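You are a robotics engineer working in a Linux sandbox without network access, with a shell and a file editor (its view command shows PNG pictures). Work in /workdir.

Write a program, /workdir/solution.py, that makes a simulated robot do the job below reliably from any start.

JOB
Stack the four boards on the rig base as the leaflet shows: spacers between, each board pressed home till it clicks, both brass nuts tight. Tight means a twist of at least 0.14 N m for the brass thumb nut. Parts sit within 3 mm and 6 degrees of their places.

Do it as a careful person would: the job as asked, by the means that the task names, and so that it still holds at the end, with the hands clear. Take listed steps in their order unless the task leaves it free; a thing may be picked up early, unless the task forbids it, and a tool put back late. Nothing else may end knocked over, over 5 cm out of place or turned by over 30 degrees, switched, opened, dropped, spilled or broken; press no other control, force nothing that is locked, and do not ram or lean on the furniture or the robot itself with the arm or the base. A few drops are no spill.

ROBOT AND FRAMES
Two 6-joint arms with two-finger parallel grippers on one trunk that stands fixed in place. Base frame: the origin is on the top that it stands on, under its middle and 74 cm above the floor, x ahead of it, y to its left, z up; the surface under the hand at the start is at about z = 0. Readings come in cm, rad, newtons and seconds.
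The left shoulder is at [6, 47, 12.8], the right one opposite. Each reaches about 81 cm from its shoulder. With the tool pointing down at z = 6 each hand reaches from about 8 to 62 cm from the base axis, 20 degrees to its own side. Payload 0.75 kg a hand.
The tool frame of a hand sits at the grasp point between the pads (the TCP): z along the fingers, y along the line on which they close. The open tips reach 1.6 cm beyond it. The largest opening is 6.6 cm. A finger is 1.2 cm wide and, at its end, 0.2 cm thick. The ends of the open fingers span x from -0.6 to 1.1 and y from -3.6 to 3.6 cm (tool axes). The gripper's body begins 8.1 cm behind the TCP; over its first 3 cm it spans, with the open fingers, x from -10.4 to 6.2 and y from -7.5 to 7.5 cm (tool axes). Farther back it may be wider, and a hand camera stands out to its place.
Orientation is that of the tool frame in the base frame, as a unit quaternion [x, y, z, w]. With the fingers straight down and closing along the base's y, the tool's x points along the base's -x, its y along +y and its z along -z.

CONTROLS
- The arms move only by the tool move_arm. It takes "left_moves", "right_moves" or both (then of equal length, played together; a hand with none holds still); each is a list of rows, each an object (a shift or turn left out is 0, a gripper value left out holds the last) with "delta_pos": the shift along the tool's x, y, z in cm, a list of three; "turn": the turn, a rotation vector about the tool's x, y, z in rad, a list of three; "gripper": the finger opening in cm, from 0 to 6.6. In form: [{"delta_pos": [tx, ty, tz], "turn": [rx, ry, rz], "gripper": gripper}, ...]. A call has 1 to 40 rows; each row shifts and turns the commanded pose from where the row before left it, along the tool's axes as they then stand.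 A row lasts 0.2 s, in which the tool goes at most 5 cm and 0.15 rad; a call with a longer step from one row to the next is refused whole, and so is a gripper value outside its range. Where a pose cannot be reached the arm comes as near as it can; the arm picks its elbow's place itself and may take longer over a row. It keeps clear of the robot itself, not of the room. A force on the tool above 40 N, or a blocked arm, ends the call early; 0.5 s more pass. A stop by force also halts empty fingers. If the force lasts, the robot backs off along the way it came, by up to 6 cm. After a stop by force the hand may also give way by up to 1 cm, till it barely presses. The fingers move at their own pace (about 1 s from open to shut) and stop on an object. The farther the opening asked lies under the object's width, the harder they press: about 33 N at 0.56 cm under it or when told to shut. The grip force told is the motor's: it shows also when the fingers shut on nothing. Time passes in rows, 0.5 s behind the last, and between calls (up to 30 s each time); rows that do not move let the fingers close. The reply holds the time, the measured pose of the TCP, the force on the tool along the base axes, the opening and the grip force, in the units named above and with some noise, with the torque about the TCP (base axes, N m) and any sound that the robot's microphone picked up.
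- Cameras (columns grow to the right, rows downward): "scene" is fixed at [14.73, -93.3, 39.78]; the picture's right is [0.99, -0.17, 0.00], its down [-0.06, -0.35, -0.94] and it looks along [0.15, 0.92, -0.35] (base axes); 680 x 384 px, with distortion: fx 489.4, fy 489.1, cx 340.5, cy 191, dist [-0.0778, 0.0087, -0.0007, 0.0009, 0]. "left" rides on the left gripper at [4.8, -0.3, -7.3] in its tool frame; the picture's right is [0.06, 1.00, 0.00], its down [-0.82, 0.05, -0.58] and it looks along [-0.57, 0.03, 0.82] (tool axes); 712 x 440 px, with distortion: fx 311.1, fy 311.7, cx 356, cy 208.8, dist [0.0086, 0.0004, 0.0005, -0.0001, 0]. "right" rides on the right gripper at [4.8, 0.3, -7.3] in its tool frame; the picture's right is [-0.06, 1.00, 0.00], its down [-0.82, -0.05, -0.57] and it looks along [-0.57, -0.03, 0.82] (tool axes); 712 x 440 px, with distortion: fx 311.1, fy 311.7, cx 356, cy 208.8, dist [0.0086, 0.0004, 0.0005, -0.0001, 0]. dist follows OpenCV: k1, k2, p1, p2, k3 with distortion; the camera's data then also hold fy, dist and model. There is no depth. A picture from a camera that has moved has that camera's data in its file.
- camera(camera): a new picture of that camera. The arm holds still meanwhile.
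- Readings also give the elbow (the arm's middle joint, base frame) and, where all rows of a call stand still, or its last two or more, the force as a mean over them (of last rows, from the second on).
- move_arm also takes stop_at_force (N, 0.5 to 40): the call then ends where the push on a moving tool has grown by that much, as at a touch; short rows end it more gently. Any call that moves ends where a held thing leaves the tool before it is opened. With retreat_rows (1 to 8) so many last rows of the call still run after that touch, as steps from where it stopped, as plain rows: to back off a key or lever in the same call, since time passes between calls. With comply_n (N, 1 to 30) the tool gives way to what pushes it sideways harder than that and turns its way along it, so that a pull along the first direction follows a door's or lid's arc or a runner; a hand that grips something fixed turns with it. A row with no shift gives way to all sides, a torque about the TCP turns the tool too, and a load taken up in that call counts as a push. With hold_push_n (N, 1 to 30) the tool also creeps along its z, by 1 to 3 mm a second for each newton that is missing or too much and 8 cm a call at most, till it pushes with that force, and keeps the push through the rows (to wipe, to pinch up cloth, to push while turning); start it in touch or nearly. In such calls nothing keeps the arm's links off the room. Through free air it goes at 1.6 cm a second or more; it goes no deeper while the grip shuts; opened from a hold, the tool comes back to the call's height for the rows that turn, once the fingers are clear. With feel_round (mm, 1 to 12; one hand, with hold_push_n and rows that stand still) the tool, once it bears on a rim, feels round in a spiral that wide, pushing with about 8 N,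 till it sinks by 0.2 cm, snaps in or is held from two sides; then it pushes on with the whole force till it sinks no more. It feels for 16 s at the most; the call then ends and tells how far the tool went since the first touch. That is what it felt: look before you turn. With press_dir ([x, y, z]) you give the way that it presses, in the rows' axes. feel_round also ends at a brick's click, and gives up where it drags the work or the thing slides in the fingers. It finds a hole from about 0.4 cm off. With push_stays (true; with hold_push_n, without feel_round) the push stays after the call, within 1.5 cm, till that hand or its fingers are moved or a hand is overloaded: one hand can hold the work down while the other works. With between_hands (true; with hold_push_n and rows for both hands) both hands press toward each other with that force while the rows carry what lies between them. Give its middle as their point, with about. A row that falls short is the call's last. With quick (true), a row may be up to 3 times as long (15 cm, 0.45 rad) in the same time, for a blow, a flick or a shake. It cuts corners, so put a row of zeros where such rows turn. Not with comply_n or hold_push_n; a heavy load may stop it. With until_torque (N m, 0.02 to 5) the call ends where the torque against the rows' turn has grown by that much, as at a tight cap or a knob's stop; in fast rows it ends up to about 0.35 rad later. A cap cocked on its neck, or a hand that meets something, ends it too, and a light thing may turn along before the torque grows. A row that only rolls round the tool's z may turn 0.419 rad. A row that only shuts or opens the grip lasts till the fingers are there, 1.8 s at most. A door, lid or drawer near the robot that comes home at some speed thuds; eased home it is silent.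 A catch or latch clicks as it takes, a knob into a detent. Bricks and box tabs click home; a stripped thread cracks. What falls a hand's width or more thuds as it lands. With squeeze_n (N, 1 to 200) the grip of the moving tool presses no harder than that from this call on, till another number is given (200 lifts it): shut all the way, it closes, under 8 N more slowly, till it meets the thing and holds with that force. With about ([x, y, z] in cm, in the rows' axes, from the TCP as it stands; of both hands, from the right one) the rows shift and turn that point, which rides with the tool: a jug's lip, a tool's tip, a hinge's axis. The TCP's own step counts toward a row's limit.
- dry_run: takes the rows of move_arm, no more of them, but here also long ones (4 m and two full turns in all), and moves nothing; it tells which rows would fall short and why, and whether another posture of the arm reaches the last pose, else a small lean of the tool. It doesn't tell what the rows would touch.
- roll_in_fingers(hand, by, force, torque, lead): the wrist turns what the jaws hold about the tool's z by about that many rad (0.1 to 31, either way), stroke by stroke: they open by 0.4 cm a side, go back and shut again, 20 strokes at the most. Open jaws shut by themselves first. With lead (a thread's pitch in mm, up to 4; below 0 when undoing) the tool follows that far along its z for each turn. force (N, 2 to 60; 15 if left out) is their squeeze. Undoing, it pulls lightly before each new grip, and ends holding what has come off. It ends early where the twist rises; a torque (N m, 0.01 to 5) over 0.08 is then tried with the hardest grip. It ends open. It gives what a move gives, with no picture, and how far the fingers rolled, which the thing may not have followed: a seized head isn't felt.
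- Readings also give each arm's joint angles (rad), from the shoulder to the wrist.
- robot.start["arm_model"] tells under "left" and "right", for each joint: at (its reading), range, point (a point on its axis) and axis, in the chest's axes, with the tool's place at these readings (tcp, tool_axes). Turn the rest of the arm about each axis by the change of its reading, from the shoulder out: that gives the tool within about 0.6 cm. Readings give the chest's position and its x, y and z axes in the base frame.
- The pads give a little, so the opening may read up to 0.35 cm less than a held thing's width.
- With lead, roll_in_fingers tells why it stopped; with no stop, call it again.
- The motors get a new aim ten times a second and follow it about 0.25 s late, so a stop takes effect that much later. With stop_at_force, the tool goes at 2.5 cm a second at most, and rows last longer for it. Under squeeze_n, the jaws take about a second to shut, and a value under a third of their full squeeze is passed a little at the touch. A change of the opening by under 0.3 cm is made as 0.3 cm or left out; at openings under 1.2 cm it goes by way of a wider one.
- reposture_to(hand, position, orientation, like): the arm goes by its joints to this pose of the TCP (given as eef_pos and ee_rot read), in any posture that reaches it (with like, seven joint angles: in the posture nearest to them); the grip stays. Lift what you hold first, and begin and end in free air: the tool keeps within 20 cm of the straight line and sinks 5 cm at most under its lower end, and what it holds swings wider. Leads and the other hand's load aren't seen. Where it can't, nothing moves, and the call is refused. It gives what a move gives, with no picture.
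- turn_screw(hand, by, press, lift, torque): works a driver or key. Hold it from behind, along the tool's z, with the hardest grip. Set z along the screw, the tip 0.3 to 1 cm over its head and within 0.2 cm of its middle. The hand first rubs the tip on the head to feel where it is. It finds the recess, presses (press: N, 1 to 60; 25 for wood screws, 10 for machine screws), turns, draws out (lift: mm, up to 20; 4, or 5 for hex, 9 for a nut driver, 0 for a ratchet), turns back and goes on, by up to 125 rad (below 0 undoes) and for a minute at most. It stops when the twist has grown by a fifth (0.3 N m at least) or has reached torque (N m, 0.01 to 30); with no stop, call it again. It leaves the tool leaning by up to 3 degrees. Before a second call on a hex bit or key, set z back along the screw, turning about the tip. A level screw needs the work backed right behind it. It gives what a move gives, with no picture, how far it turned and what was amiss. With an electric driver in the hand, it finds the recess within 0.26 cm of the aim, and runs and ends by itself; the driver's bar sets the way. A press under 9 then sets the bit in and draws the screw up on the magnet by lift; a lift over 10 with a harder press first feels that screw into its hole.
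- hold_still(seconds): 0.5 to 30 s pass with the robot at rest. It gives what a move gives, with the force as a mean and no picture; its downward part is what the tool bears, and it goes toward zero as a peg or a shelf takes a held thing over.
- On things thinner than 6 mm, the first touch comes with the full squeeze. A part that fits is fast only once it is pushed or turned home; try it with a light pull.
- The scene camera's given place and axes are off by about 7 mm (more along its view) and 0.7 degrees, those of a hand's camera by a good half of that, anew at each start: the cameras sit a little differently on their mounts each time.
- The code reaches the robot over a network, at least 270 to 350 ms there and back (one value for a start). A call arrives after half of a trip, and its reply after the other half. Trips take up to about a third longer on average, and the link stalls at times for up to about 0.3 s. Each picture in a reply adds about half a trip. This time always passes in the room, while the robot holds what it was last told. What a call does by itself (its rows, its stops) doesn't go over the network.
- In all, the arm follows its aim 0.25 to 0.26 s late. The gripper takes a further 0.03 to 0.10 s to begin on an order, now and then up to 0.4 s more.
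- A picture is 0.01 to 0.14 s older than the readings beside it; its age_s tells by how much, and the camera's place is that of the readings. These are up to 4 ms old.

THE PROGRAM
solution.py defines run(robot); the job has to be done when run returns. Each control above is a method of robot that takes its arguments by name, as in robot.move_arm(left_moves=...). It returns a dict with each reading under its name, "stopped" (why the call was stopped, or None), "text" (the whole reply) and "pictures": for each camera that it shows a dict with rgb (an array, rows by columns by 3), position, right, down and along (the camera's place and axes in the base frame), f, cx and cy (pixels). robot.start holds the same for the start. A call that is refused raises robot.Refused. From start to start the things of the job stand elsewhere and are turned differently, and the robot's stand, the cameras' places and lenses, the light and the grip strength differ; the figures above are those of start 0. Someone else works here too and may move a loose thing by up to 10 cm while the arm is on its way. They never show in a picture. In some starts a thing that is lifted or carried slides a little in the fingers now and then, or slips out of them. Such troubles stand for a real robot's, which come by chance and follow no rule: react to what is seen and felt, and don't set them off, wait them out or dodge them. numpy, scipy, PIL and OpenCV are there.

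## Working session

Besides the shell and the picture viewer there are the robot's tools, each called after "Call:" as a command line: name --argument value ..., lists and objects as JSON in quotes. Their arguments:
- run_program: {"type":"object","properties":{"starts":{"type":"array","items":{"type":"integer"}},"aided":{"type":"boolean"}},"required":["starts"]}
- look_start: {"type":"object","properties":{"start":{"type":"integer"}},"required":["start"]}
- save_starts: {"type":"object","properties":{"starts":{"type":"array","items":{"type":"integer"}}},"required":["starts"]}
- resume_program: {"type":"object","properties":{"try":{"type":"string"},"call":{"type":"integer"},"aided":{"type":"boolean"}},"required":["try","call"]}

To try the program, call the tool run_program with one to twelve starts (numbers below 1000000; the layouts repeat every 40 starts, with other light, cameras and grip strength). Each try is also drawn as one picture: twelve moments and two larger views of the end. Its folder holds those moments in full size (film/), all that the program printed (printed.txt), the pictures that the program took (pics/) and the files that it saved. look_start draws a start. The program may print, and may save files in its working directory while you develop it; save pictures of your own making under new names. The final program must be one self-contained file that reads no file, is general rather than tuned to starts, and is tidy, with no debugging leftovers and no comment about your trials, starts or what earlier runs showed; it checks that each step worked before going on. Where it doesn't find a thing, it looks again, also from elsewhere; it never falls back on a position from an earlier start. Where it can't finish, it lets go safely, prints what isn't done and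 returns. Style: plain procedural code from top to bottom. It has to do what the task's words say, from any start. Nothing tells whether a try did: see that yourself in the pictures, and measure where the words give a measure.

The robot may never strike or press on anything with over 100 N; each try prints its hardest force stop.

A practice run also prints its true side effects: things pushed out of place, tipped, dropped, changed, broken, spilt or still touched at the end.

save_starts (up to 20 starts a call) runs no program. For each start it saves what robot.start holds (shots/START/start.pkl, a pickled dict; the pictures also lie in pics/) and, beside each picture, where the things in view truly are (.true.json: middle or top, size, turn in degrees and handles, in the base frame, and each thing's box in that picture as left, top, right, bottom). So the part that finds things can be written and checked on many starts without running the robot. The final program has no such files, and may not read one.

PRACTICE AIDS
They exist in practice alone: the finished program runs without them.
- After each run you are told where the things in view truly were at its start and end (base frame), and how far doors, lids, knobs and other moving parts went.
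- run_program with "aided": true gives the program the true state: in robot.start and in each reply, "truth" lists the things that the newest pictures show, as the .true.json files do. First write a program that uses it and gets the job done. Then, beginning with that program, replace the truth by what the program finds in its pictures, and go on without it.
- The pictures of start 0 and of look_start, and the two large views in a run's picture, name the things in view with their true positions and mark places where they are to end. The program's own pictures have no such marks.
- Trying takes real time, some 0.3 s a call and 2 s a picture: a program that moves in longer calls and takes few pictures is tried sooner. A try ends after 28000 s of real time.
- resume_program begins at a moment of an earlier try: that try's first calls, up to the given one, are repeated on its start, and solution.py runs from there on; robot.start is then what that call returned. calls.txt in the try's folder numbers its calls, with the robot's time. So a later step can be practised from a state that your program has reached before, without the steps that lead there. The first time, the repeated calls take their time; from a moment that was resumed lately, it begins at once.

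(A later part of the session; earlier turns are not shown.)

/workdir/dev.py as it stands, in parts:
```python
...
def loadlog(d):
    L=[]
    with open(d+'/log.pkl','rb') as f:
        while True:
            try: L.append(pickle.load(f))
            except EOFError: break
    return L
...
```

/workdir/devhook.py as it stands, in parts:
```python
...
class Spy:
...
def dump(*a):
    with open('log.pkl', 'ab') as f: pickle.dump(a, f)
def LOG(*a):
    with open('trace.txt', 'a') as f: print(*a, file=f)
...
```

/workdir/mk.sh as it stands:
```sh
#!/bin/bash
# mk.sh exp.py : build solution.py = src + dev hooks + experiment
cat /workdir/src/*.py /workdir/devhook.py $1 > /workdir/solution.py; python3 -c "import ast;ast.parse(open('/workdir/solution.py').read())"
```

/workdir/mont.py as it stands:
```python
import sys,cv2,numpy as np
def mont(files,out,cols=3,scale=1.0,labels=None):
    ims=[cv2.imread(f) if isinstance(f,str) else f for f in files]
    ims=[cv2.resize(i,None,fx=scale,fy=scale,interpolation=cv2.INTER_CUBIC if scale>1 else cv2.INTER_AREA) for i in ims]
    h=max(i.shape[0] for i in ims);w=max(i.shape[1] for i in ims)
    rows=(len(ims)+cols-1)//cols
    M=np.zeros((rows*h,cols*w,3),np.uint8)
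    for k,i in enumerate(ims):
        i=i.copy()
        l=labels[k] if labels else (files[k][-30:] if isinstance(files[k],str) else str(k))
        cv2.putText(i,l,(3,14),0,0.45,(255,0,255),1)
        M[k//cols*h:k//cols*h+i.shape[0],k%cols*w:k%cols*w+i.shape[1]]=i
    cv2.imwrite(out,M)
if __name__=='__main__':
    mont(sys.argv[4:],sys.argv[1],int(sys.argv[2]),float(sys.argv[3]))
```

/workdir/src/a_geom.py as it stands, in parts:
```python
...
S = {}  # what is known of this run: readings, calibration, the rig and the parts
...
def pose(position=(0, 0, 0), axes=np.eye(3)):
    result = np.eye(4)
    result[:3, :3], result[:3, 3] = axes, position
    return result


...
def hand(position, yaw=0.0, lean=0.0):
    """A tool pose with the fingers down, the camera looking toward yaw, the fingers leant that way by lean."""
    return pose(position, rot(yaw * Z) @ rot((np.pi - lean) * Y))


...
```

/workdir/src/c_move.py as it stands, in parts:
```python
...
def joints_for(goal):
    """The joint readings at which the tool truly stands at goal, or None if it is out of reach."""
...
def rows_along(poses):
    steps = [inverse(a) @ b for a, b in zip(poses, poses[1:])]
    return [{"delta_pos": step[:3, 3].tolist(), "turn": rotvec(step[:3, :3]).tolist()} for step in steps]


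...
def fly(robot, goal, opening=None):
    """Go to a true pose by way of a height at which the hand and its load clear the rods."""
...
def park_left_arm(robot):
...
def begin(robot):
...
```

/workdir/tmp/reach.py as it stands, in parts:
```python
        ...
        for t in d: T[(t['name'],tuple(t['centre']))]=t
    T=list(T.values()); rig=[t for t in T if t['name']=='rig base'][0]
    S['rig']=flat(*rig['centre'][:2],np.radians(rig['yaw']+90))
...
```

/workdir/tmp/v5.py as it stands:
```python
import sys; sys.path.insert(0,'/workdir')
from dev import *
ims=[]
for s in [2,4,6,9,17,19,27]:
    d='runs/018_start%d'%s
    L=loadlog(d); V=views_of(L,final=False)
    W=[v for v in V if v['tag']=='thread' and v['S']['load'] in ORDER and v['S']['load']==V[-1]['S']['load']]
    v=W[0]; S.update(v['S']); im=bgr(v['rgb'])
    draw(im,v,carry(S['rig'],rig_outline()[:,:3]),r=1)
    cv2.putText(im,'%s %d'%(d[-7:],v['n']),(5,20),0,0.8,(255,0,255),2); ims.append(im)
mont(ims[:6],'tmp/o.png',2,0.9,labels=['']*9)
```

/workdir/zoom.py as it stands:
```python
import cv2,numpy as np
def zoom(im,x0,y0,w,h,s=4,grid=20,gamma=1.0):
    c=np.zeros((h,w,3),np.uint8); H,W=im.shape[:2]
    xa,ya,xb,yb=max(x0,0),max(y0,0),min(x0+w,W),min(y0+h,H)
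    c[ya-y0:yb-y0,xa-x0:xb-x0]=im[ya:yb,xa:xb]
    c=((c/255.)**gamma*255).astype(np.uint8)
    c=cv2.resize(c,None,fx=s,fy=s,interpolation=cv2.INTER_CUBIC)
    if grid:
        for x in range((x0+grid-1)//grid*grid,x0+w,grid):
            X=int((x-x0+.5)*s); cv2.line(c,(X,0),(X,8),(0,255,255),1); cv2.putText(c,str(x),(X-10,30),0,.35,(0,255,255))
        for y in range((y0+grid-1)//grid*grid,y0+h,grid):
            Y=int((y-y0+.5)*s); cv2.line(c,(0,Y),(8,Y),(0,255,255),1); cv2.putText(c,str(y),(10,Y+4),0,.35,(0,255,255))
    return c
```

```bash
cd /workdir && head -c 300 shots/0/pics/000_scene.true.json; echo; grep -l "rig base" shots/*/pics/*.true.json | cut -d/ -f2 | sort -un | tr '\n' ' '; sed -i "s/T=list(T.values()); rig=\[t for t in T if t\['name'\]=='rig base'\]\[0\]/T=list(T.values()); rig=([t for t in T if t['name']=='rig base']+[dict(centre=[35,-21,0],yaw=-90)])[0]/" tmp/reach.py; python3 tmp/reach.py
```

```text
{"time_s": 0.0, "things": [{"name": "nylon spacer", "centre": [17.9, -22.2, 0.8], "size": [1.1, 1.1, 1.5], "yaw": -118.0, "tilt": 0, "foot_top_z": [0.0, 1.5], "box": [291, 249, 298, 261]}, {"name": "nylon spacer", "centre": [25.3, -23.9, 0.8], "size": [1.1, 1.1, 1.5], "yaw": -116.0, "tilt": 0, "foot
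3 8 17 19 27 29 30 32 36 39 0 14 rig [35, -21] -90 d39 | spa d18 y0.0 l0.0
1 14 rig [35, -21] -90 d39 | spa d18 y0.0 l0.0, spa d17 y0.0 l0.0
2 14 rig [35, -21] -90 d39 | spa d12 y0.0 l0.0
3 8 rig [30.5, -22.0] -90.0 d35 | 
4 14 rig [35, -21] -90 d39 | red d47 y-2.8 l0.1, whi d52 y0.8 l-0.1
5 13 rig [35, -21] -90 d39 | spa d13 y0.0 l0.0
6 14 rig [35, -21] -90 d39 | whi d54 y1.0 l-0.1
7 7 rig [35, -21] -90 d39 | 
8 9 rig [35.5, -27.0] -90.0 d36 | gre d42 y-1.9 l-0.3
9 8 rig [35, -21] -90 d39 | 
10 14 rig [35, -21] -90 d39 | 
11 14 rig [35, -21] -90 d39 | spa d14 y0.0 l0.0
12 14 rig [35, -21] -90 d39 | 
13 14 rig [35, -21] -90 d39 | spa d17 y0.0 l0.0, spa d18 y0.0 l0.0
14 14 rig [35, -21] -90 d39 | spa d16 y0.0 l0.0, spa d62 y0.0 l0.2
16 14 rig [35, -21] -90 d39 | spa d19 y0.0 l0.0
17 14 rig [30.5, -27.0] -90.0 d32 | spa d18 y0.0 l0.0, spa d15 y0.0 l0.0, spa d13 y0.0 l0.0
18 14 rig [35, -21] -90 d39 | spa d19 y0.0 l0.0, spa d17 y0.0 l0.0, spa d12 y0.0 l0.0
19 14 rig [35.5, -12.0] -90.0 d46 | whi d62 y0.6 l0.2
20 14 rig [35, -21] -90 d39 | spa d17 y0.0 l0.0, spa d18 y0.0 l0.0, whi d60 y1.0 l0.1
21 12 rig [35, -21] -90 d39 | spa d18 y0.0 l0.0
22 14 rig [35, -21] -90 d39 | spa d16 y0.0 l0.0
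23 14 rig [35, -21] -90 d39 | spa d19 y0.0 l0.0, spa d18 y0.0 l0.0
24 7 rig [35, -21] -90 d39 | 
25 14 rig [35, -21] -90 d39 | gre d40 y1.1 l0.5, red d61 y-2.8 l-0.1, whi d66 y0.7 l0.5
26 14 rig [35, -21] -90 d39 | spa d18 y0.0 l0.0, spa d19 y0.0 l0.0
27 13 rig [35.5, -12.0] -90.0 d46 | whi d64 y0.5 l0.3
28 14 rig [35, -21] -90 d39 | spa d18 y0.0 l0.0, spa d17 y0.0 l0.0
29 14 rig [35.5, -22.0] -90.0 d39 | spa d18 y0.0 l0.0
30 12 rig [30.5, -22.0] -90.0 d35 | spa d13 y0.0 l0.0
31 14 rig [35, -21] -90 d39 | spa d15 y0.0 l0.0, spa d16 y0.0 l0.0
32 14 rig [30.5, -17.0] -90.0 d39 | spa d16 y0.0 l0.0, spa d13 y0.0 l0.0
33 14 rig [35, -21] -90 d39 | spa d19 y0.0 l0.0
34 10 rig [35, -21] -90 d39 | spa d15 y0.0 l0.0
35 14 rig [35, -21] -90 d39 | spa d15 y0.0 l0.0
36 14 rig [30.5, -22.0] -90.0 d35 | spa d17 y0.0 l0.0
37 14 rig [35, -21] -90 d39 | spa d15 y0.0 l0.0, spa d19 y0.0 l0.0
38 14 rig [35, -21] -90 d39 | 
39 7 rig [35.5, -22.0] -90.0 d39 | 
```

```bash
cd /workdir && cp -r src tmp/src_bak3 && cat > exp/e10.py <<'E'

def run(robot):
    global ROBOT
    robot = ROBOT = Spy(robot)
    begin(robot); park_left_arm(robot)
    fly(robot, hand([26, -36, 16], 0.5))
    out = {}
    first = True
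    for bearing in (0.45, 1.2):
      for z in (1.95, 7, 14, 24):
        for d in (11, 12, 13, 14, 15, 16, 18):
            for yo in ((0, 0.8, 1.57, -1.57, 2.6) if z < 3 and bearing < 1 else (0,)):
                ok = None
                for lean in np.arange(0, -0.75, -0.1):
                    p = S['shoulder'][:2] + d * np.array([np.cos(bearing), np.sin(bearing)])
                    g = hand([*p, z], bearing + yo, lean)
                    far = pose(g[:3, 3] + 8 * np.array([np.cos(bearing), np.sin(bearing), 0]), g[:3, :3])
                    r = robot.dry_run(right_moves=rows_along([S['read'], far, g]))
                    t = r['text']
                    if t not in out and len(out) < 6: out[t] = 1; LOG('TEXT', {k: v for k, v in r.items() if k not in ('truth', 'pictures')})
                    dump('dry', 0, bearing, z, d, yo, lean, t)
                    if 'short' not in t and 'reach' not in t.replace('reached', '').replace('reachable', ''): ok = lean; break
                LOG(bearing, z, d, yo, ok, joints_for(g) is not None)
E
./mk.sh exp/e10.py
```

```text
(no output)
```

Call:
run_program --starts '[2]' --aided true

```text
start 2: the program ran to its end; ended at 232 s after 674 calls; force stops 0; side effects: none; picture: runs/019_start2/film.png
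truly, at the start (base frame, cm): nylon spacer middle [24.0, -14.7, 0.8], turned -81.0 degrees; nylon spacer middle [28.7, -31.6, 0.8], turned -103.0 degrees; nylon spacer middle [25.3, -11.4, 0.8], turned -74.0 degrees; nylon spacer middle [20.9, -33.0, 0.8], turned -113.0 degrees; nylon spacer middle [37.9, -10.4, 0.8], turned -63.0 degrees; nylon spacer middle [16.4, -27.5, 0.8], turned -91.0 degrees; nylon spacer middle [18.1, -11.4, 0.8], turned -66.0 degrees; nylon spacer middle [17.5, -42.5, 0.8], turned 17.0 degrees; green rig board middle [46.6, -40.4, 1.1], turned -90.0 degrees; red rig board middle [33.5, -2.8, 1.1], turned -94.0 degrees; blue rig board middle [37.1, -37.3, 1.1], turned -59.0 degrees; white rig board middle [45.0, -6.4, 1.1], turned 110.0 degrees; brass thumb nut middle [20.9, -19.1, 0.9], turned 61.0 degrees; brass thumb nut middle [22.5, -24.2, 0.9], turned -100.0 degrees; red tray middle [28.3, 11.4, 1.3], turned -90.0 degrees; thumb nut middle [28.0, 21.8, 11.4], turned -90.0 degrees
truly, at the end (base frame, cm): nylon spacer middle [24.0, -14.7, 0.8], turned -81.0 degrees; nylon spacer middle [28.7, -31.6, 0.8], turned -103.0 degrees; nylon spacer middle [25.3, -11.4, 0.8], turned -74.0 degrees; nylon spacer middle [20.9, -33.0, 0.8], turned -113.0 degrees; nylon spacer middle [37.9, -10.4, 0.8], turned -63.0 degrees; nylon spacer middle [16.4, -27.5, 0.8], turned -91.0 degrees; nylon spacer middle [18.1, -11.4, 0.8], turned -66.0 degrees; nylon spacer middle [17.5, -42.5, 0.8], turned 17.0 degrees; green rig board middle [46.6, -40.4, 1.1], turned -90.0 degrees; red rig board middle [33.5, -2.8, 1.1], turned -94.0 degrees; blue rig board middle [37.1, -37.3, 1.1], turned -59.0 degrees; white rig board middle [45.0, -6.4, 1.1],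 turned 110.0 degrees; brass thumb nut middle [20.9, -19.1, 0.9], turned 61.0 degrees; brass thumb nut middle [22.5, -24.2, 0.9], turned -100.0 degrees; thumb nut middle [28.0, 36.2, 11.4], turned -90.0 degrees; cage lid middle [28.0, 29.0, 11.5], turned -90.0 degrees
```

```bash
cd /workdir && grep TEXT runs/019_start2/trace.txt | cut -c1-500; grep -v TEXT runs/019_start2/trace.txt | awk '{printf "%s z%s d%s y%s:%s%s | ", $1,$2,$3,$4,($5=="None"?"None":sprintf("%.1f",$5)),($6=="True"?"":"!")} NR%5==0{print ""}'
```

```text
TEXT {'stopped': None, 'text': "right hand would fall short: row 2 (row 2: the arm would meet the robot's body; short by 2.8 cm and 0.0 rad; no clear posture reaches the last pose from here)", 'right hand would fall short': "row 2 (row 2: the arm would meet the robot's body; short by 2.8 cm and 0.0 rad; no clear posture reaches the last pose from here)"}
TEXT {'stopped': None, 'text': "right hand would fall short: row 2 (row 2: the arm would meet the robot's body; short by 2.3 cm and 0.0 rad; no clear posture reaches the last pose from here)", 'right hand would fall short': "row 2 (row 2: the arm would meet the robot's body; short by 2.3 cm and 0.0 rad; no clear posture reaches the last pose from here)"}
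TEXT {'stopped': None, 'text': "right hand would fall short: row 2 (row 2: the arm would meet the robot's body; short by 1.8 cm and 0.0 rad; no clear posture reaches the last pose from here)", 'right hand would fall short': "row 2 (row 2: the arm would meet the robot's body; short by 1.8 cm and 0.0 rad; no clear posture reaches the last pose from here)"}
TEXT {'stopped': None, 'text': "right hand would fall short: row 2 (row 2: the arm would meet the robot's body; short by 1.3 cm and 0.0 rad; no clear posture reaches the last pose from here)", 'right hand would fall short': "row 2 (row 2: the arm would meet the robot's body; short by 1.3 cm and 0.0 rad; no clear posture reaches the last pose from here)"}
TEXT {'stopped': None, 'text': "right hand would fall short: row 2 (row 2: the arm would meet the robot's body; short by 1.2 cm and 0.0 rad; no clear posture reaches the last pose from here)", 'right hand would fall short': "row 2 (row 2: the arm would meet the robot's body; short by 1.2 cm and 0.0 rad; no clear posture reaches the last pose from here)"}
TEXT {'stopped': None, 'text': "right hand would fall short: row 2 (row 2: the arm would meet the robot's body; short by 1.0 cm and 0.0 rad; no clear posture reaches the last pose from here)", 'right hand would fall short': "row 2 (row 2: the arm would meet the robot's body; short by 1.0 cm and 0.0 rad; no clear posture reaches the last pose from here)"}
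0.45 z1.95 d11 y0:None | 0.45 z1.95 d11 y0.8:None | 0.45 z1.95 d11 y1.57:None | 0.45 z1.95 d11 y-1.57:None | 0.45 z1.95 d11 y2.6:None! | 
0.45 z1.95 d12 y0:None | 0.45 z1.95 d12 y0.8:None | 0.45 z1.95 d12 y1.57:None | 0.45 z1.95 d12 y-1.57:None | 0.45 z1.95 d12 y2.6:None! | 
0.45 z1.95 d13 y0:None | 0.45 z1.95 d13 y0.8:None | 0.45 z1.95 d13 y1.57:None | 0.45 z1.95 d13 y-1.57:None | 0.45 z1.95 d13 y2.6:None! | 
0.45 z1.95 d14 y0:None | 0.45 z1.95 d14 y0.8:None | 0.45 z1.95 d14 y1.57:None | 0.45 z1.95 d14 y-1.57:None | 0.45 z1.95 d14 y2.6:None! | 
0.45 z1.95 d15 y0:None | 0.45 z1.95 d15 y0.8:None | 0.45 z1.95 d15 y1.57:None | 0.45 z1.95 d15 y-1.57:None | 0.45 z1.95 d15 y2.6:None! | 
0.45 z1.95 d16 y0:None | 0.45 z1.95 d16 y0.8:None | 0.45 z1.95 d16 y1.57:None | 0.45 z1.95 d16 y-1.57:None | 0.45 z1.95 d16 y2.6:None! | 
0.45 z1.95 d18 y0:None | 0.45 z1.95 d18 y0.8:None | 0.45 z1.95 d18 y1.57:None | 0.45 z1.95 d18 y-1.57:None | 0.45 z1.95 d18 y2.6:None | 
0.45 z7 d11 y0:None | 0.45 z7 d12 y0:None | 0.45 z7 d13 y0:None | 0.45 z7 d14 y0:None | 0.45 z7 d15 y0:None | 
0.45 z7 d16 y0:None | 0.45 z7 d18 y0:None | 0.45 z14 d11 y0:None | 0.45 z14 d12 y0:None | 0.45 z14 d13 y0:None | 
0.45 z14 d14 y0:None | 0.45 z14 d15 y0:None | 0.45 z14 d16 y0:None | 0.45 z14 d18 y0:None | 0.45 z24 d11 y0:None! | 
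0.45 z24 d12 y0:None! | 0.45 z24 d13 y0:None! | 0.45 z24 d14 y0:None! | 0.45 z24 d15 y0:None! | 0.45 z24 d16 y0:None! | 
0.45 z24 d18 y0:None! | 1.2 z1.95 d11 y0:None | 1.2 z1.95 d12 y0:None | 1.2 z1.95 d13 y0:None | 1.2 z1.95 d14 y0:None | 
1.2 z1.95 d15 y0:None | 1.2 z1.95 d16 y0:None | 1.2 z1.95 d18 y0:None | 1.2 z7 d11 y0:None | 1.2 z7 d12 y0:None | 
1.2 z7 d13 y0:None | 1.2 z7 d14 y0:None | 1.2 z7 d15 y0:None | 1.2 z7 d16 y0:None | 1.2 z7 d18 y0:None | 
1.2 z14 d11 y0:None | 1.2 z14 d12 y0:None | 1.2 z14 d13 y0:None | 1.2 z14 d14 y0:None | 1.2 z14 d15 y0:None | 
1.2 z14 d16 y0:None | 1.2 z14 d18 y0:None | 1.2 z24 d11 y0:None! | 1.2 z24 d12 y0:None! | 1.2 z24 d13 y0:None! | 
1.2 z24 d14 y0:None! | 1.2 z24 d15 y0:None! | 1.2 z24 d16 y0:None! | 1.2 z24 d18 y0:None! | 
```

```bash
cd /workdir && python3 - <<'E'
from dev import *
import re,collections
L=loadlog('runs/019_start2')
D=[e for e in L if e[0]=='dry']
print(collections.Counter(re.sub(r'[\d.]+','#',e[-1])[:150] for e in D).most_common(6))
print([e[4] for e in L if e[0]=='call' and e[2]=='dry_run' and 'short' not in e[4]['text']][:1])
T=collections.OrderedDict()
for _,_,b,z,d,yo,lean,t in D:
    m=re.search(r'short by ([\d.]+)',t); T.setdefault((b,z,yo,d),[]).append(m.group(1) if m else '.')
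for k in sorted(T):
    if k[2] in (0,0.8,1.57) and (k[0]<1 or k[3] in (12,14)): print(k,' '.join(T[k]))
E
```

```text
[('every row is in reach', 430), ("right hand would fall short: row # (row #: the arm would meet the robot's body; short by # cm and # rad; no clear posture reaches the last pose from h", 226), ("right hand would fall short: row #, # (row #: the arm would meet the robot's body; short by # cm and # rad; no clear posture reaches the last pose fro", 16)]
[{'stopped': None, 'text': 'every row is in reach', 'every row is in reach': '', 'truth': [{'name': 'nylon spacer', 'centre': [24.0, -14.7, 0.8], 'size': [1.1, 1.1, 1.5], 'yaw': -81.0, 'tilt': 0, 'foot_top_z': [0.0, 1.5]}, {'name': 'nylon spacer', 'centre': [28.7, -31.6, 0.8], 'size': [1.1, 1.1, 1.5], 'yaw': -103.0, 'tilt': 0, 'foot_top_z': [0.0, 1.5]}, {'name': 'nylon spacer', 'centre': [25.3, -11.4, 0.8], 'size': [1.1, 1.1, 1.5], 'yaw': -74.0, 'tilt': 0, 'foot_top_z': [0.0, 1.5]}, {'name': 'nylon spacer', 'centre': [20.9, -33.0, 0.8], 'size': [1.1, 1.1, 1.5], 'yaw': -113.0, 'tilt': 0, 'foot_top_z': [0.0, 1.5]}, {'name': 'nylon spacer', 'centre': [37.9, -10.4, 0.8], 'size': [1.1, 1.1, 1.5], 'yaw': -63.0, 'tilt': 0, 'foot_top_z': [0.0, 1.5]}, {'name': 'nylon spacer', 'centre': [16.4, -27.5, 0.8], 'size': [1.1, 1.1, 1.5], 'yaw': -91.0, 'tilt': 0, 'foot_top_z': [0.0, 1.5]}, {'name': 'nylon spacer', 'centre': [18.1, -11.4, 0.8], 'size': [1.1, 1.1, 1.5], 'yaw': -66.0, 'tilt': 0, 'foot_top_z': [0.0, 1.5]}, {'name': 'nylon spacer', 'centre': [17.5, -42.5, 0.8], 'size': [1.1, 1.1, 1.5], 'yaw': 17.0, 'tilt': 0, 'foot_top_z': [0.0, 1.5]}, {'name': 'green rig board', 'centre': [46.6, -40.4, 1.1], 'size': [10.0, 5.6, 2.3], 'yaw': -90.0, 'tilt': 0, 'foot_top_z': [0.0, 2.3]}, {'name': 'red rig board', 'centre': [33.5,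 -2.8, 1.1], 'size': [10.0, 5.6, 2.3], 'yaw': -94.0, 'tilt': 0, 'foot_top_z': [0.0, 2.3]}, {'name': 'blue rig board', 'centre': [37.1, -37.3, 1.1], 'size': [10.0, 5.6, 2.3], 'yaw': -59.0, 'tilt': 0, 'foot_top_z': [0.0, 2.3]}, {'name': 'white rig board', 'centre': [45.0, -6.4, 1.1], 'size': [10.0, 5.6, 2.3], 'yaw': 110.0, 'tilt': 0, 'foot_top_z': [0.0, 2.3]}, {'name': 'brass thumb nut', 'centre': [20.9, -19.1, 0.9], 'size': [2.3, 2.3, 1.7], 'yaw': 61.0, 'tilt': 0, 'foot_top_z': [0.0, 1.7]}, {'name': 'brass thumb nut', 'centre': [22.5, -24.2, 0.9], 'size': [2.3, 2.3, 1.7], 'yaw': -100.0, 'tilt': 0, 'foot_top_z': [0.0, 1.7]}, {'name': 'thumb nut', 'centre': [28.0, 36.2, 11.4], 'size': [2.3, 2.3, 1.7], 'yaw': -90.0, 'tilt': 0, 'foot_top_z': [10.5, 12.2]}, {'name': 'cage lid', 'centre': [28.0, 29.0, 11.5], 'size': [16.4, 9.0, 2.5], 'yaw': -90.0, 'tilt': 0, 'foot_top_z': [10.3, 12.8]}]}]
(0.45, 1.95, 0, 11) 2.8 2.3 1.8 1.3 1.2 1.0 0.9 0.8
(0.45, 1.95, 0, 12) 1.8 1.3 0.8 . . . . .
(0.45, 1.95, 0, 13) 0.9 0.4 . . . . . .
(0.45, 1.95, 0, 14) . . . . . . . .
(0.45, 1.95, 0, 15) . . . . . . . .
(0.45, 1.95, 0, 16) . . . . . . . .
(0.45, 1.95, 0, 18) . . . . . . . .
(0.45, 1.95, 0.8, 11) 6.8 6.4 5.9 5.4 4.9 4.4 4.0 3.9
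(0.45, 1.95, 0.8, 12) 5.8 5.4 4.9 4.4 3.7 3.2 3.0 2.9
(0.45, 1.95, 0.8, 13) 4.8 4.4 3.7 3.2 2.7 2.2 1.9 1.9
(0.45, 1.95, 0.8, 14) 3.6 3.2 2.7 2.3 1.7 1.2 0.9 0.7
(0.45, 1.95, 0.8, 15) 2.6 2.2 1.7 1.2 0.7 . . .
(0.45, 1.95, 0.8, 16) 1.6 1.2 0.7 . . . . .
(0.45, 1.95, 0.8, 18) . . . . . . . .
(0.45, 1.95, 1.57, 11) 6.6 6.6 6.6 6.6 7.2 7.2 7.0 7.2
(0.45, 1.95, 1.57, 12) 5.6 5.6 5.6 5.6 6.2 6.2 5.9 6.2
(0.45, 1.95, 1.57, 13) 4.6 4.6 4.6 4.6 5.3 5.3 4.9 5.1
(0.45, 1.95, 1.57, 14) 3.6 3.6 3.6 3.6 4.3 4.3 3.9 4.2
(0.45, 1.95, 1.57, 15) 2.6 2.6 2.6 2.6 3.3 3.3 2.9 3.1
(0.45, 1.95, 1.57, 16) 1.6 1.6 1.6 1.6 2.3 2.3 1.9 2.1
(0.45, 1.95, 1.57, 18) . . . . . . . .
(0.45, 7, 0, 11) 1.4 1.4 1.4 1.8 1.9 2.0 2.0 2.2
(0.45, 7, 0, 12) 0.5 0.4 0.4 0.8 0.9 1.0 1.0 1.1
(0.45, 7, 0, 13) . . . . . . . .
(0.45, 7, 0, 14) . . . . . . . .
(0.45, 7, 0, 15) . . . . . . . .
(0.45, 7, 0, 16) . . . . . . . .
(0.45, 7, 0, 18) . . . . . . . .
(0.45, 14, 0, 11) . . . . . . . .
(0.45, 14, 0, 12) . . . . . . . .
(0.45, 14, 0, 13) . . . . . . . .
(0.45, 14, 0, 14) . . . . . . . .
(0.45, 14, 0, 15) . . . . . . . .
(0.45, 14, 0, 16) . . . . . . . .
(0.45, 14, 0, 18) . . . . . . . .
(0.45, 24, 0, 11) . . . . . . . .
(0.45, 24, 0, 12) . . . . . . . .
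(0.45, 24, 0, 13) . . . . . . . .
(0.45, 24, 0, 14) . . . . . . . .
(0.45, 24, 0, 15) . . . . . . . .
(0.45, 24, 0, 16) . . . . . . . .
(0.45, 24, 0, 18) . . . . . . . .
(1.2, 1.95, 0, 12) 1.7 1.2 0.7 . . . . .
(1.2, 1.95, 0, 14) . . . . . . . .
(1.2, 7, 0, 12) 0.5 0.4 0.4 . 0.4 0.5 0.5 0.6
(1.2, 7, 0, 14) . . . . . . . .
(1.2, 14, 0, 12) . . . . . . . .
(1.2, 14, 0, 14) . . . . . . . .
(1.2, 24, 0, 12) . . . . . . . .
(1.2, 24, 0, 14) . . . . . . . .
```

```bash
cd /workdir && python3 tmp/v5.py
```

```text
(no output)
```

View /workdir/tmp/o.png

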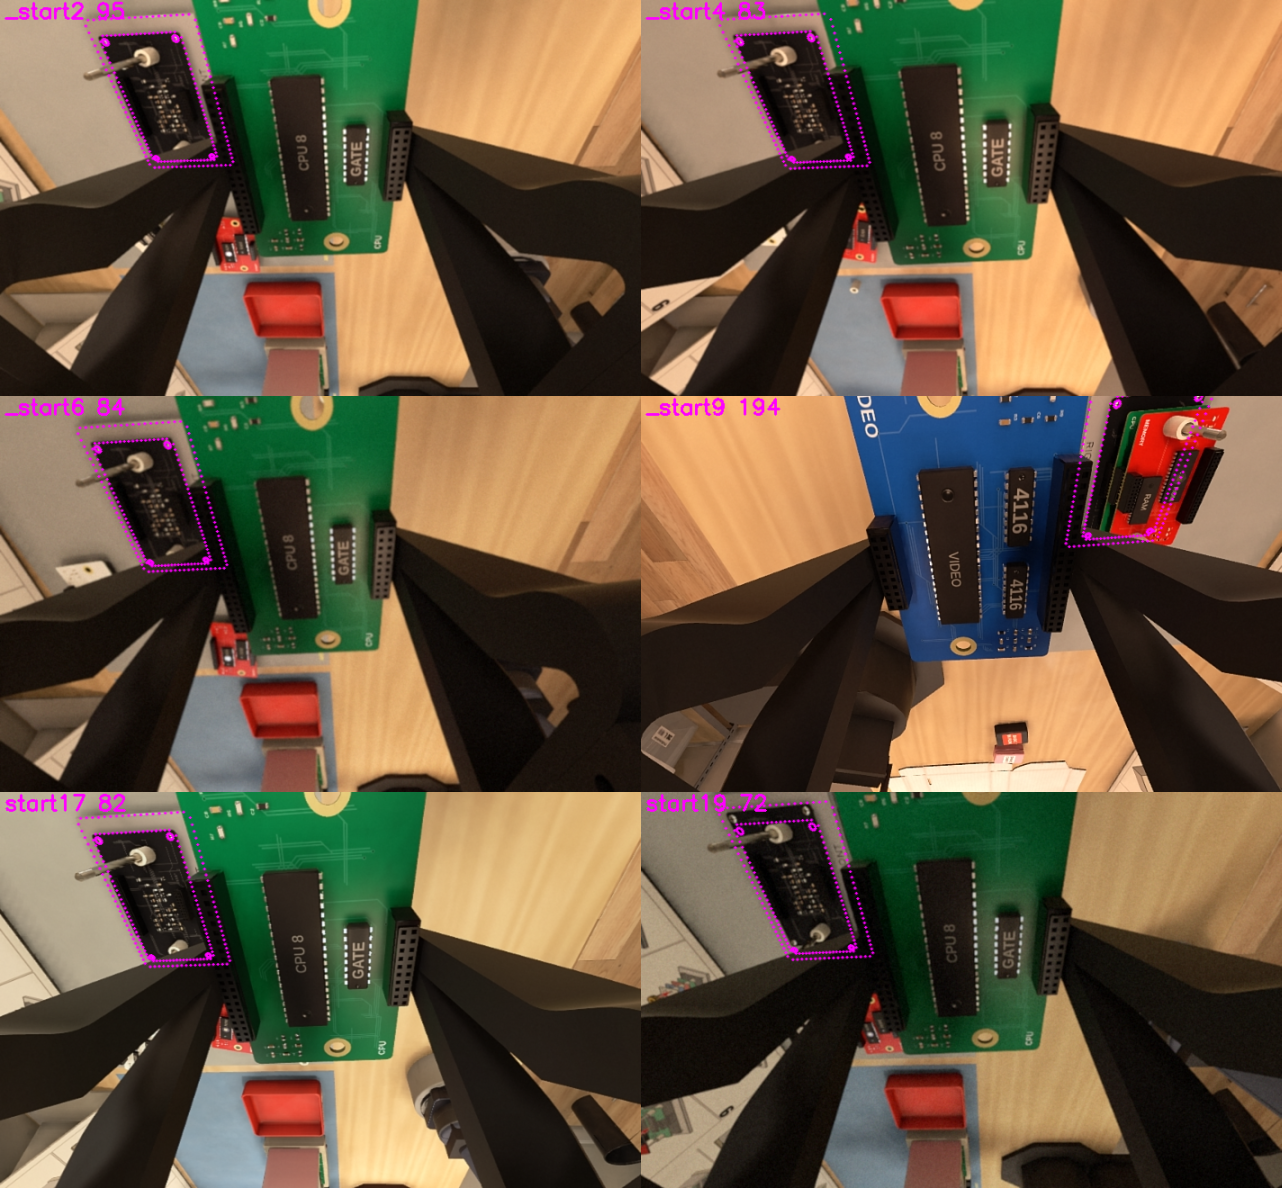

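```bash
cd /workdir && for d in runs/016* runs/018*; do awk -v d=$(basename $d) '/put_board/{on=1; printf "%s %s:", d, $3} /put_spacer|put_nut/{if(on)print ""; on=0} on&&($2=="rig"||$2=="down"||$2=="felt"||$2=="seated"){s=$0; gsub(/[][]/," ",s); n=split(s,a," "); if($2=="rig") printf " rig(%s,%s: %s %s %s°)",a[3],a[4],a[5],a[6],a[10]; else printf " %s(%s %s %s %s°)",$2,a[3],a[4],a[5],a[8]} END{if(on)print ""}' $d/trace.txt; done | cut -c1-210
```

```text
016_start0 green: rig(0.59,60: 0.9 -1.2 -0.7°) down(-0.5 -2.8 6.4 0.1°) seated(-0.2 -1.2 -5.8 0.1°)
016_start0 red: rig(0.79,53: 0.5 -0.5 -0.1°) down(-0.1 -1.7 5. -0.5°) seated(-0. -1.9 -4.6 -0.1°)
016_start0 blue: rig(0.82,65: -0.1 -0.8 0.°) down(-0.2 -3.3 5. 0.°) seated(-0.3 -1.8 -5.1 -0.2°)
016_start0 white: rig(0.84,37: 0.6 -0.7 -0.1°) down(-0.1 -1.3 5.6 -0.2°) seated(-0.2 -1.4 -5.7 0.1°)
016_start1 green: rig(0.70,89: 0.5 -0.6 -0.1°) down(-1.1 1. -0.9 0.3°) felt(1.3 -1.6 55.5 0.6°) seated(0.3 -0.7 -6.1 -0.°)
016_start1 red: rig(0.82,33: -0. -0.6 0.3°) down(-0.9 -0.6 4.7 -0.°) seated(-0.5 -0.5 -4.6 0.4°)
016_start1 blue: rig(0.82,37: 0.5 -0.8 0.2°) down(-0.6 -0.7 5.6 0.1°) seated(-0.6 -0.7 -5. -0.3°)
016_start1 white: rig(0.89,73: -0.4 -0.9 0.°) down(-0.8 -0.6 5.7 0.3°) seated(-0.9 -0.7 -5.6 0.°)
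016_start3 green: rig(0.33,15: 1.1 0. 0.1°) down(0.8 -0.3 4.3 -0.4°) seated(0.4 0.5 -5.3 0.°)
016_start3 red: rig(0.86,24: 0.2 0.2 0.3°) down(0.1 -1.3 7.6 -0.3°) seated(0. -1. -5.7 0.2°)
016_start3 blue: rig(0.79,34: -0. 0. 0.2°) down(-2.3 -3.4 -1.3 -0.4°) felt(1.1 -0.6 26. -0.4°) seated(1.1 -0.6 -3.8 -0.3°)
016_start3 white: rig(0.79,26: -0.2 -0.4 0.2°) down(0.9 -0.7 6.4 -0.3°) seated(0.6 -0.9 -4.1 -0.2°)
018_start14 green: rig(0.57,60: 0.2 -0.5 -0.°) down(0.2 -1.1 6. 0.2°) seated(0.4 -0.2 -0.6 -0.3°)
018_start14 red: rig(0.80,49: -0.2 -0.6 0.1°) down(0.2 -1.3 7. 0.1°) seated(0. -0.5 -0.2 -0.3°)
018_start14 blue: rig(0.84,66: -0.5 -0.7 0.1°) down(0.5 -0.4 6.4 -0.1°) seated(-0.2 -0.5 -0.8 0.1°)
018_start14 white: rig(0.81,44: -0.4 -0.5 0.1°) down(0.2 -0.3 6.8 0.3°) seated(0.2 -0.3 -0.7 0.°)
018_start17 green: rig(0.49,44: 0. -0.2 0.°) rig(0.00,0: 0. 0. 0.°) rig(0.00,0: 0. 0. 0.°) rig(0.00,0: 0. 0. 0.°) rig(0.00,0: 0. 0. 0.°) rig(0.00,0: 0. 0. 0.°)018_start17 :018_start17 line:
018_start19 green: rig(0.22,24: 0.4 -2.2 2.2°) rig(0.00,0: 0. 0. 0.°) rig(0.00,0: 0. 0. 0.°) rig(0.00,0: 0. 0. 0.°) rig(0.00,0: 0. 0. 0.°)018_start19 :018_start19 line:
018_start2 green: rig(0.54,52: 0.4 -0.3 -0.1°) rig(0.00,0: 0. 0. 0.°) rig(0.00,0: 0. 0. 0.°) rig(0.00,0: 0. 0. 0.°) rig(0.00,0: 0. 0. 0.°) rig(0.00,0: 0. 0. 0.°)018_start2 :018_start2 line:
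018_start25 green: rig(0.60,61: 0.9 0.2 -0.3°) down(0.5 -0. 0.1 0.3°) felt(1.3 -0.1 5.7 0.3°) seated(1.5 0.2 -3.9 0.°)
018_start25 red: rig(0.88,50: 0.5 0.1 -0.1°) down(-0.6 0.2 0.3 0.1°) felt(-0. 1.1 40.3 -0.3°) seated(0.2 1.1 -0.7 -0.°)
018_start25 blue: rig(0.94,34: 0.4 0.2 -0.3°) down(0.1 1.2 4.6 -0.4°) seated(-0.2 1.4 -0.7 0.2°)
018_start25 white:018_start25 :018_start25 line:
018_start27 green: rig(0.48,48: -0.9 -0.4 -0.1°) rig(0.00,0: 0. 0. 0.°) rig(0.00,0: 0. 0. 0.°) rig(0.00,0: 0. 0. 0.°) rig(0.00,0: 0. 0. 0.°)018_start27 :018_start27 line:
018_start35 green: rig(0.65,83: -0.5 -0.5 -0.1°) down(0.1 0.6 4.1 0.4°) seated(0.5 0.2 -0. -0.4°)
018_start35 red: rig(0.87,73: -0.3 -0.2 -0.°) down(-3.1 -3. -1. -0.°) felt(0.5 0. 40.2 0.3°) seated(0.2 0.1 -0.3 0.1°)
018_start35 blue: rig(0.79,65: -0.5 -0.4 -0.1°) down(-0.7 -0.7 -0.1 -0.1°) felt(0.4 0.5 24.9 -0.2°) seated(0.5 0.8 0.6 -0.1°)
018_start35 white: rig(0.88,75: -0.8 -0.1 -0.1°) down(0.2 0.6 5.3 -0.1°) seated(0.3 0.6 -1.8 0.1°)
018_start36 green: rig(0.63,79: -0. -0.6 -0.2°) down(-0.5 0.4 4.1 0.4°) seated(-0.9 0.2 0.9 0.°)
018_start36 red: rig(0.84,38: -0.4 -0.3 0.1°) down(-0.6 1.2 4.4 0.1°) seated(-0.5 0.4 -2.6 0.3°)
018_start36 blue: rig(0.90,65: -0.3 -0.4 0.°) down(-0.1 -1.9 -0.9 -0.2°) felt(-0.1 1.2 24.4 -0.3°) seated(-0.4 0.2 -1.2 -0.1°)
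018_start36 white: rig(0.80,40: -0.2 -0.7 0.1°) down(-2.6 -1.1 -1.2 -0.°) felt(-0.8 0.3 6.8 -0.1°) seated(-0.3 1.3 -1.5 -0.1°)
018_start4 green: rig(0.51,43: 0. -0.9 -0.1°) rig(0.00,0: 0. 0. 0.°) rig(0.00,0: 0. 0. 0.°) rig(0.00,0: 0. 0. 0.°) rig(0.00,0: 0. 0. 0.°) rig(0.00,0: 0. 0. 0.°)018_start4 :018_start4 line:
018_start5 green: rig(0.61,74: -0.8 -0.3 -0.1°) down(-0.8 -0.2 6.6 -0.1°) seated(-1.2 -0.1 0.2 0.°)
018_start5 red: rig(0.82,67: -0.6 0.1 -0.°) down(-1. -0.2 6.1 0.°) seated(-0.9 -0.5 -0.3 0.2°)
018_start6 green: rig(0.50,45: 0.2 -1.3 -0.1°) rig(0.00,0: 0. 0. 0.°) rig(0.00,0: 0. 0. 0.°) rig(0.00,0: 0. 0. 0.°) rig(0.00,0: 0. 0. 0.°) rig(0.00,0: 0. 0. 0.°)018_start6 :018_start6 line:
018_start9 green: rig(0.62,80: -0.6 -0.5 0.1°) down(-0.1 -0.3 7.1 -0.3°) seated(0. 0.8 -0.5 0.1°)
018_start9 red: rig(0.85,71: -0.6 -0.6 0.2°) down(0.7 0.4 6.5 -0.2°) seated(0.2 -0.4 -1. 0.°)
018_start9 blue: rig(0.92,12: 0.7 -0.6 -0.1°) rig(0.00,0: 0. 0. 0.°) rig(0.00,0: 0. 0. 0.°) rig(0.00,0: 0. 0. 0.°) rig(0.00,0: 0. 0. 0.°) rig(0.00,0: 0. 0. 0.°)018_start9 :018_start9 line:
```

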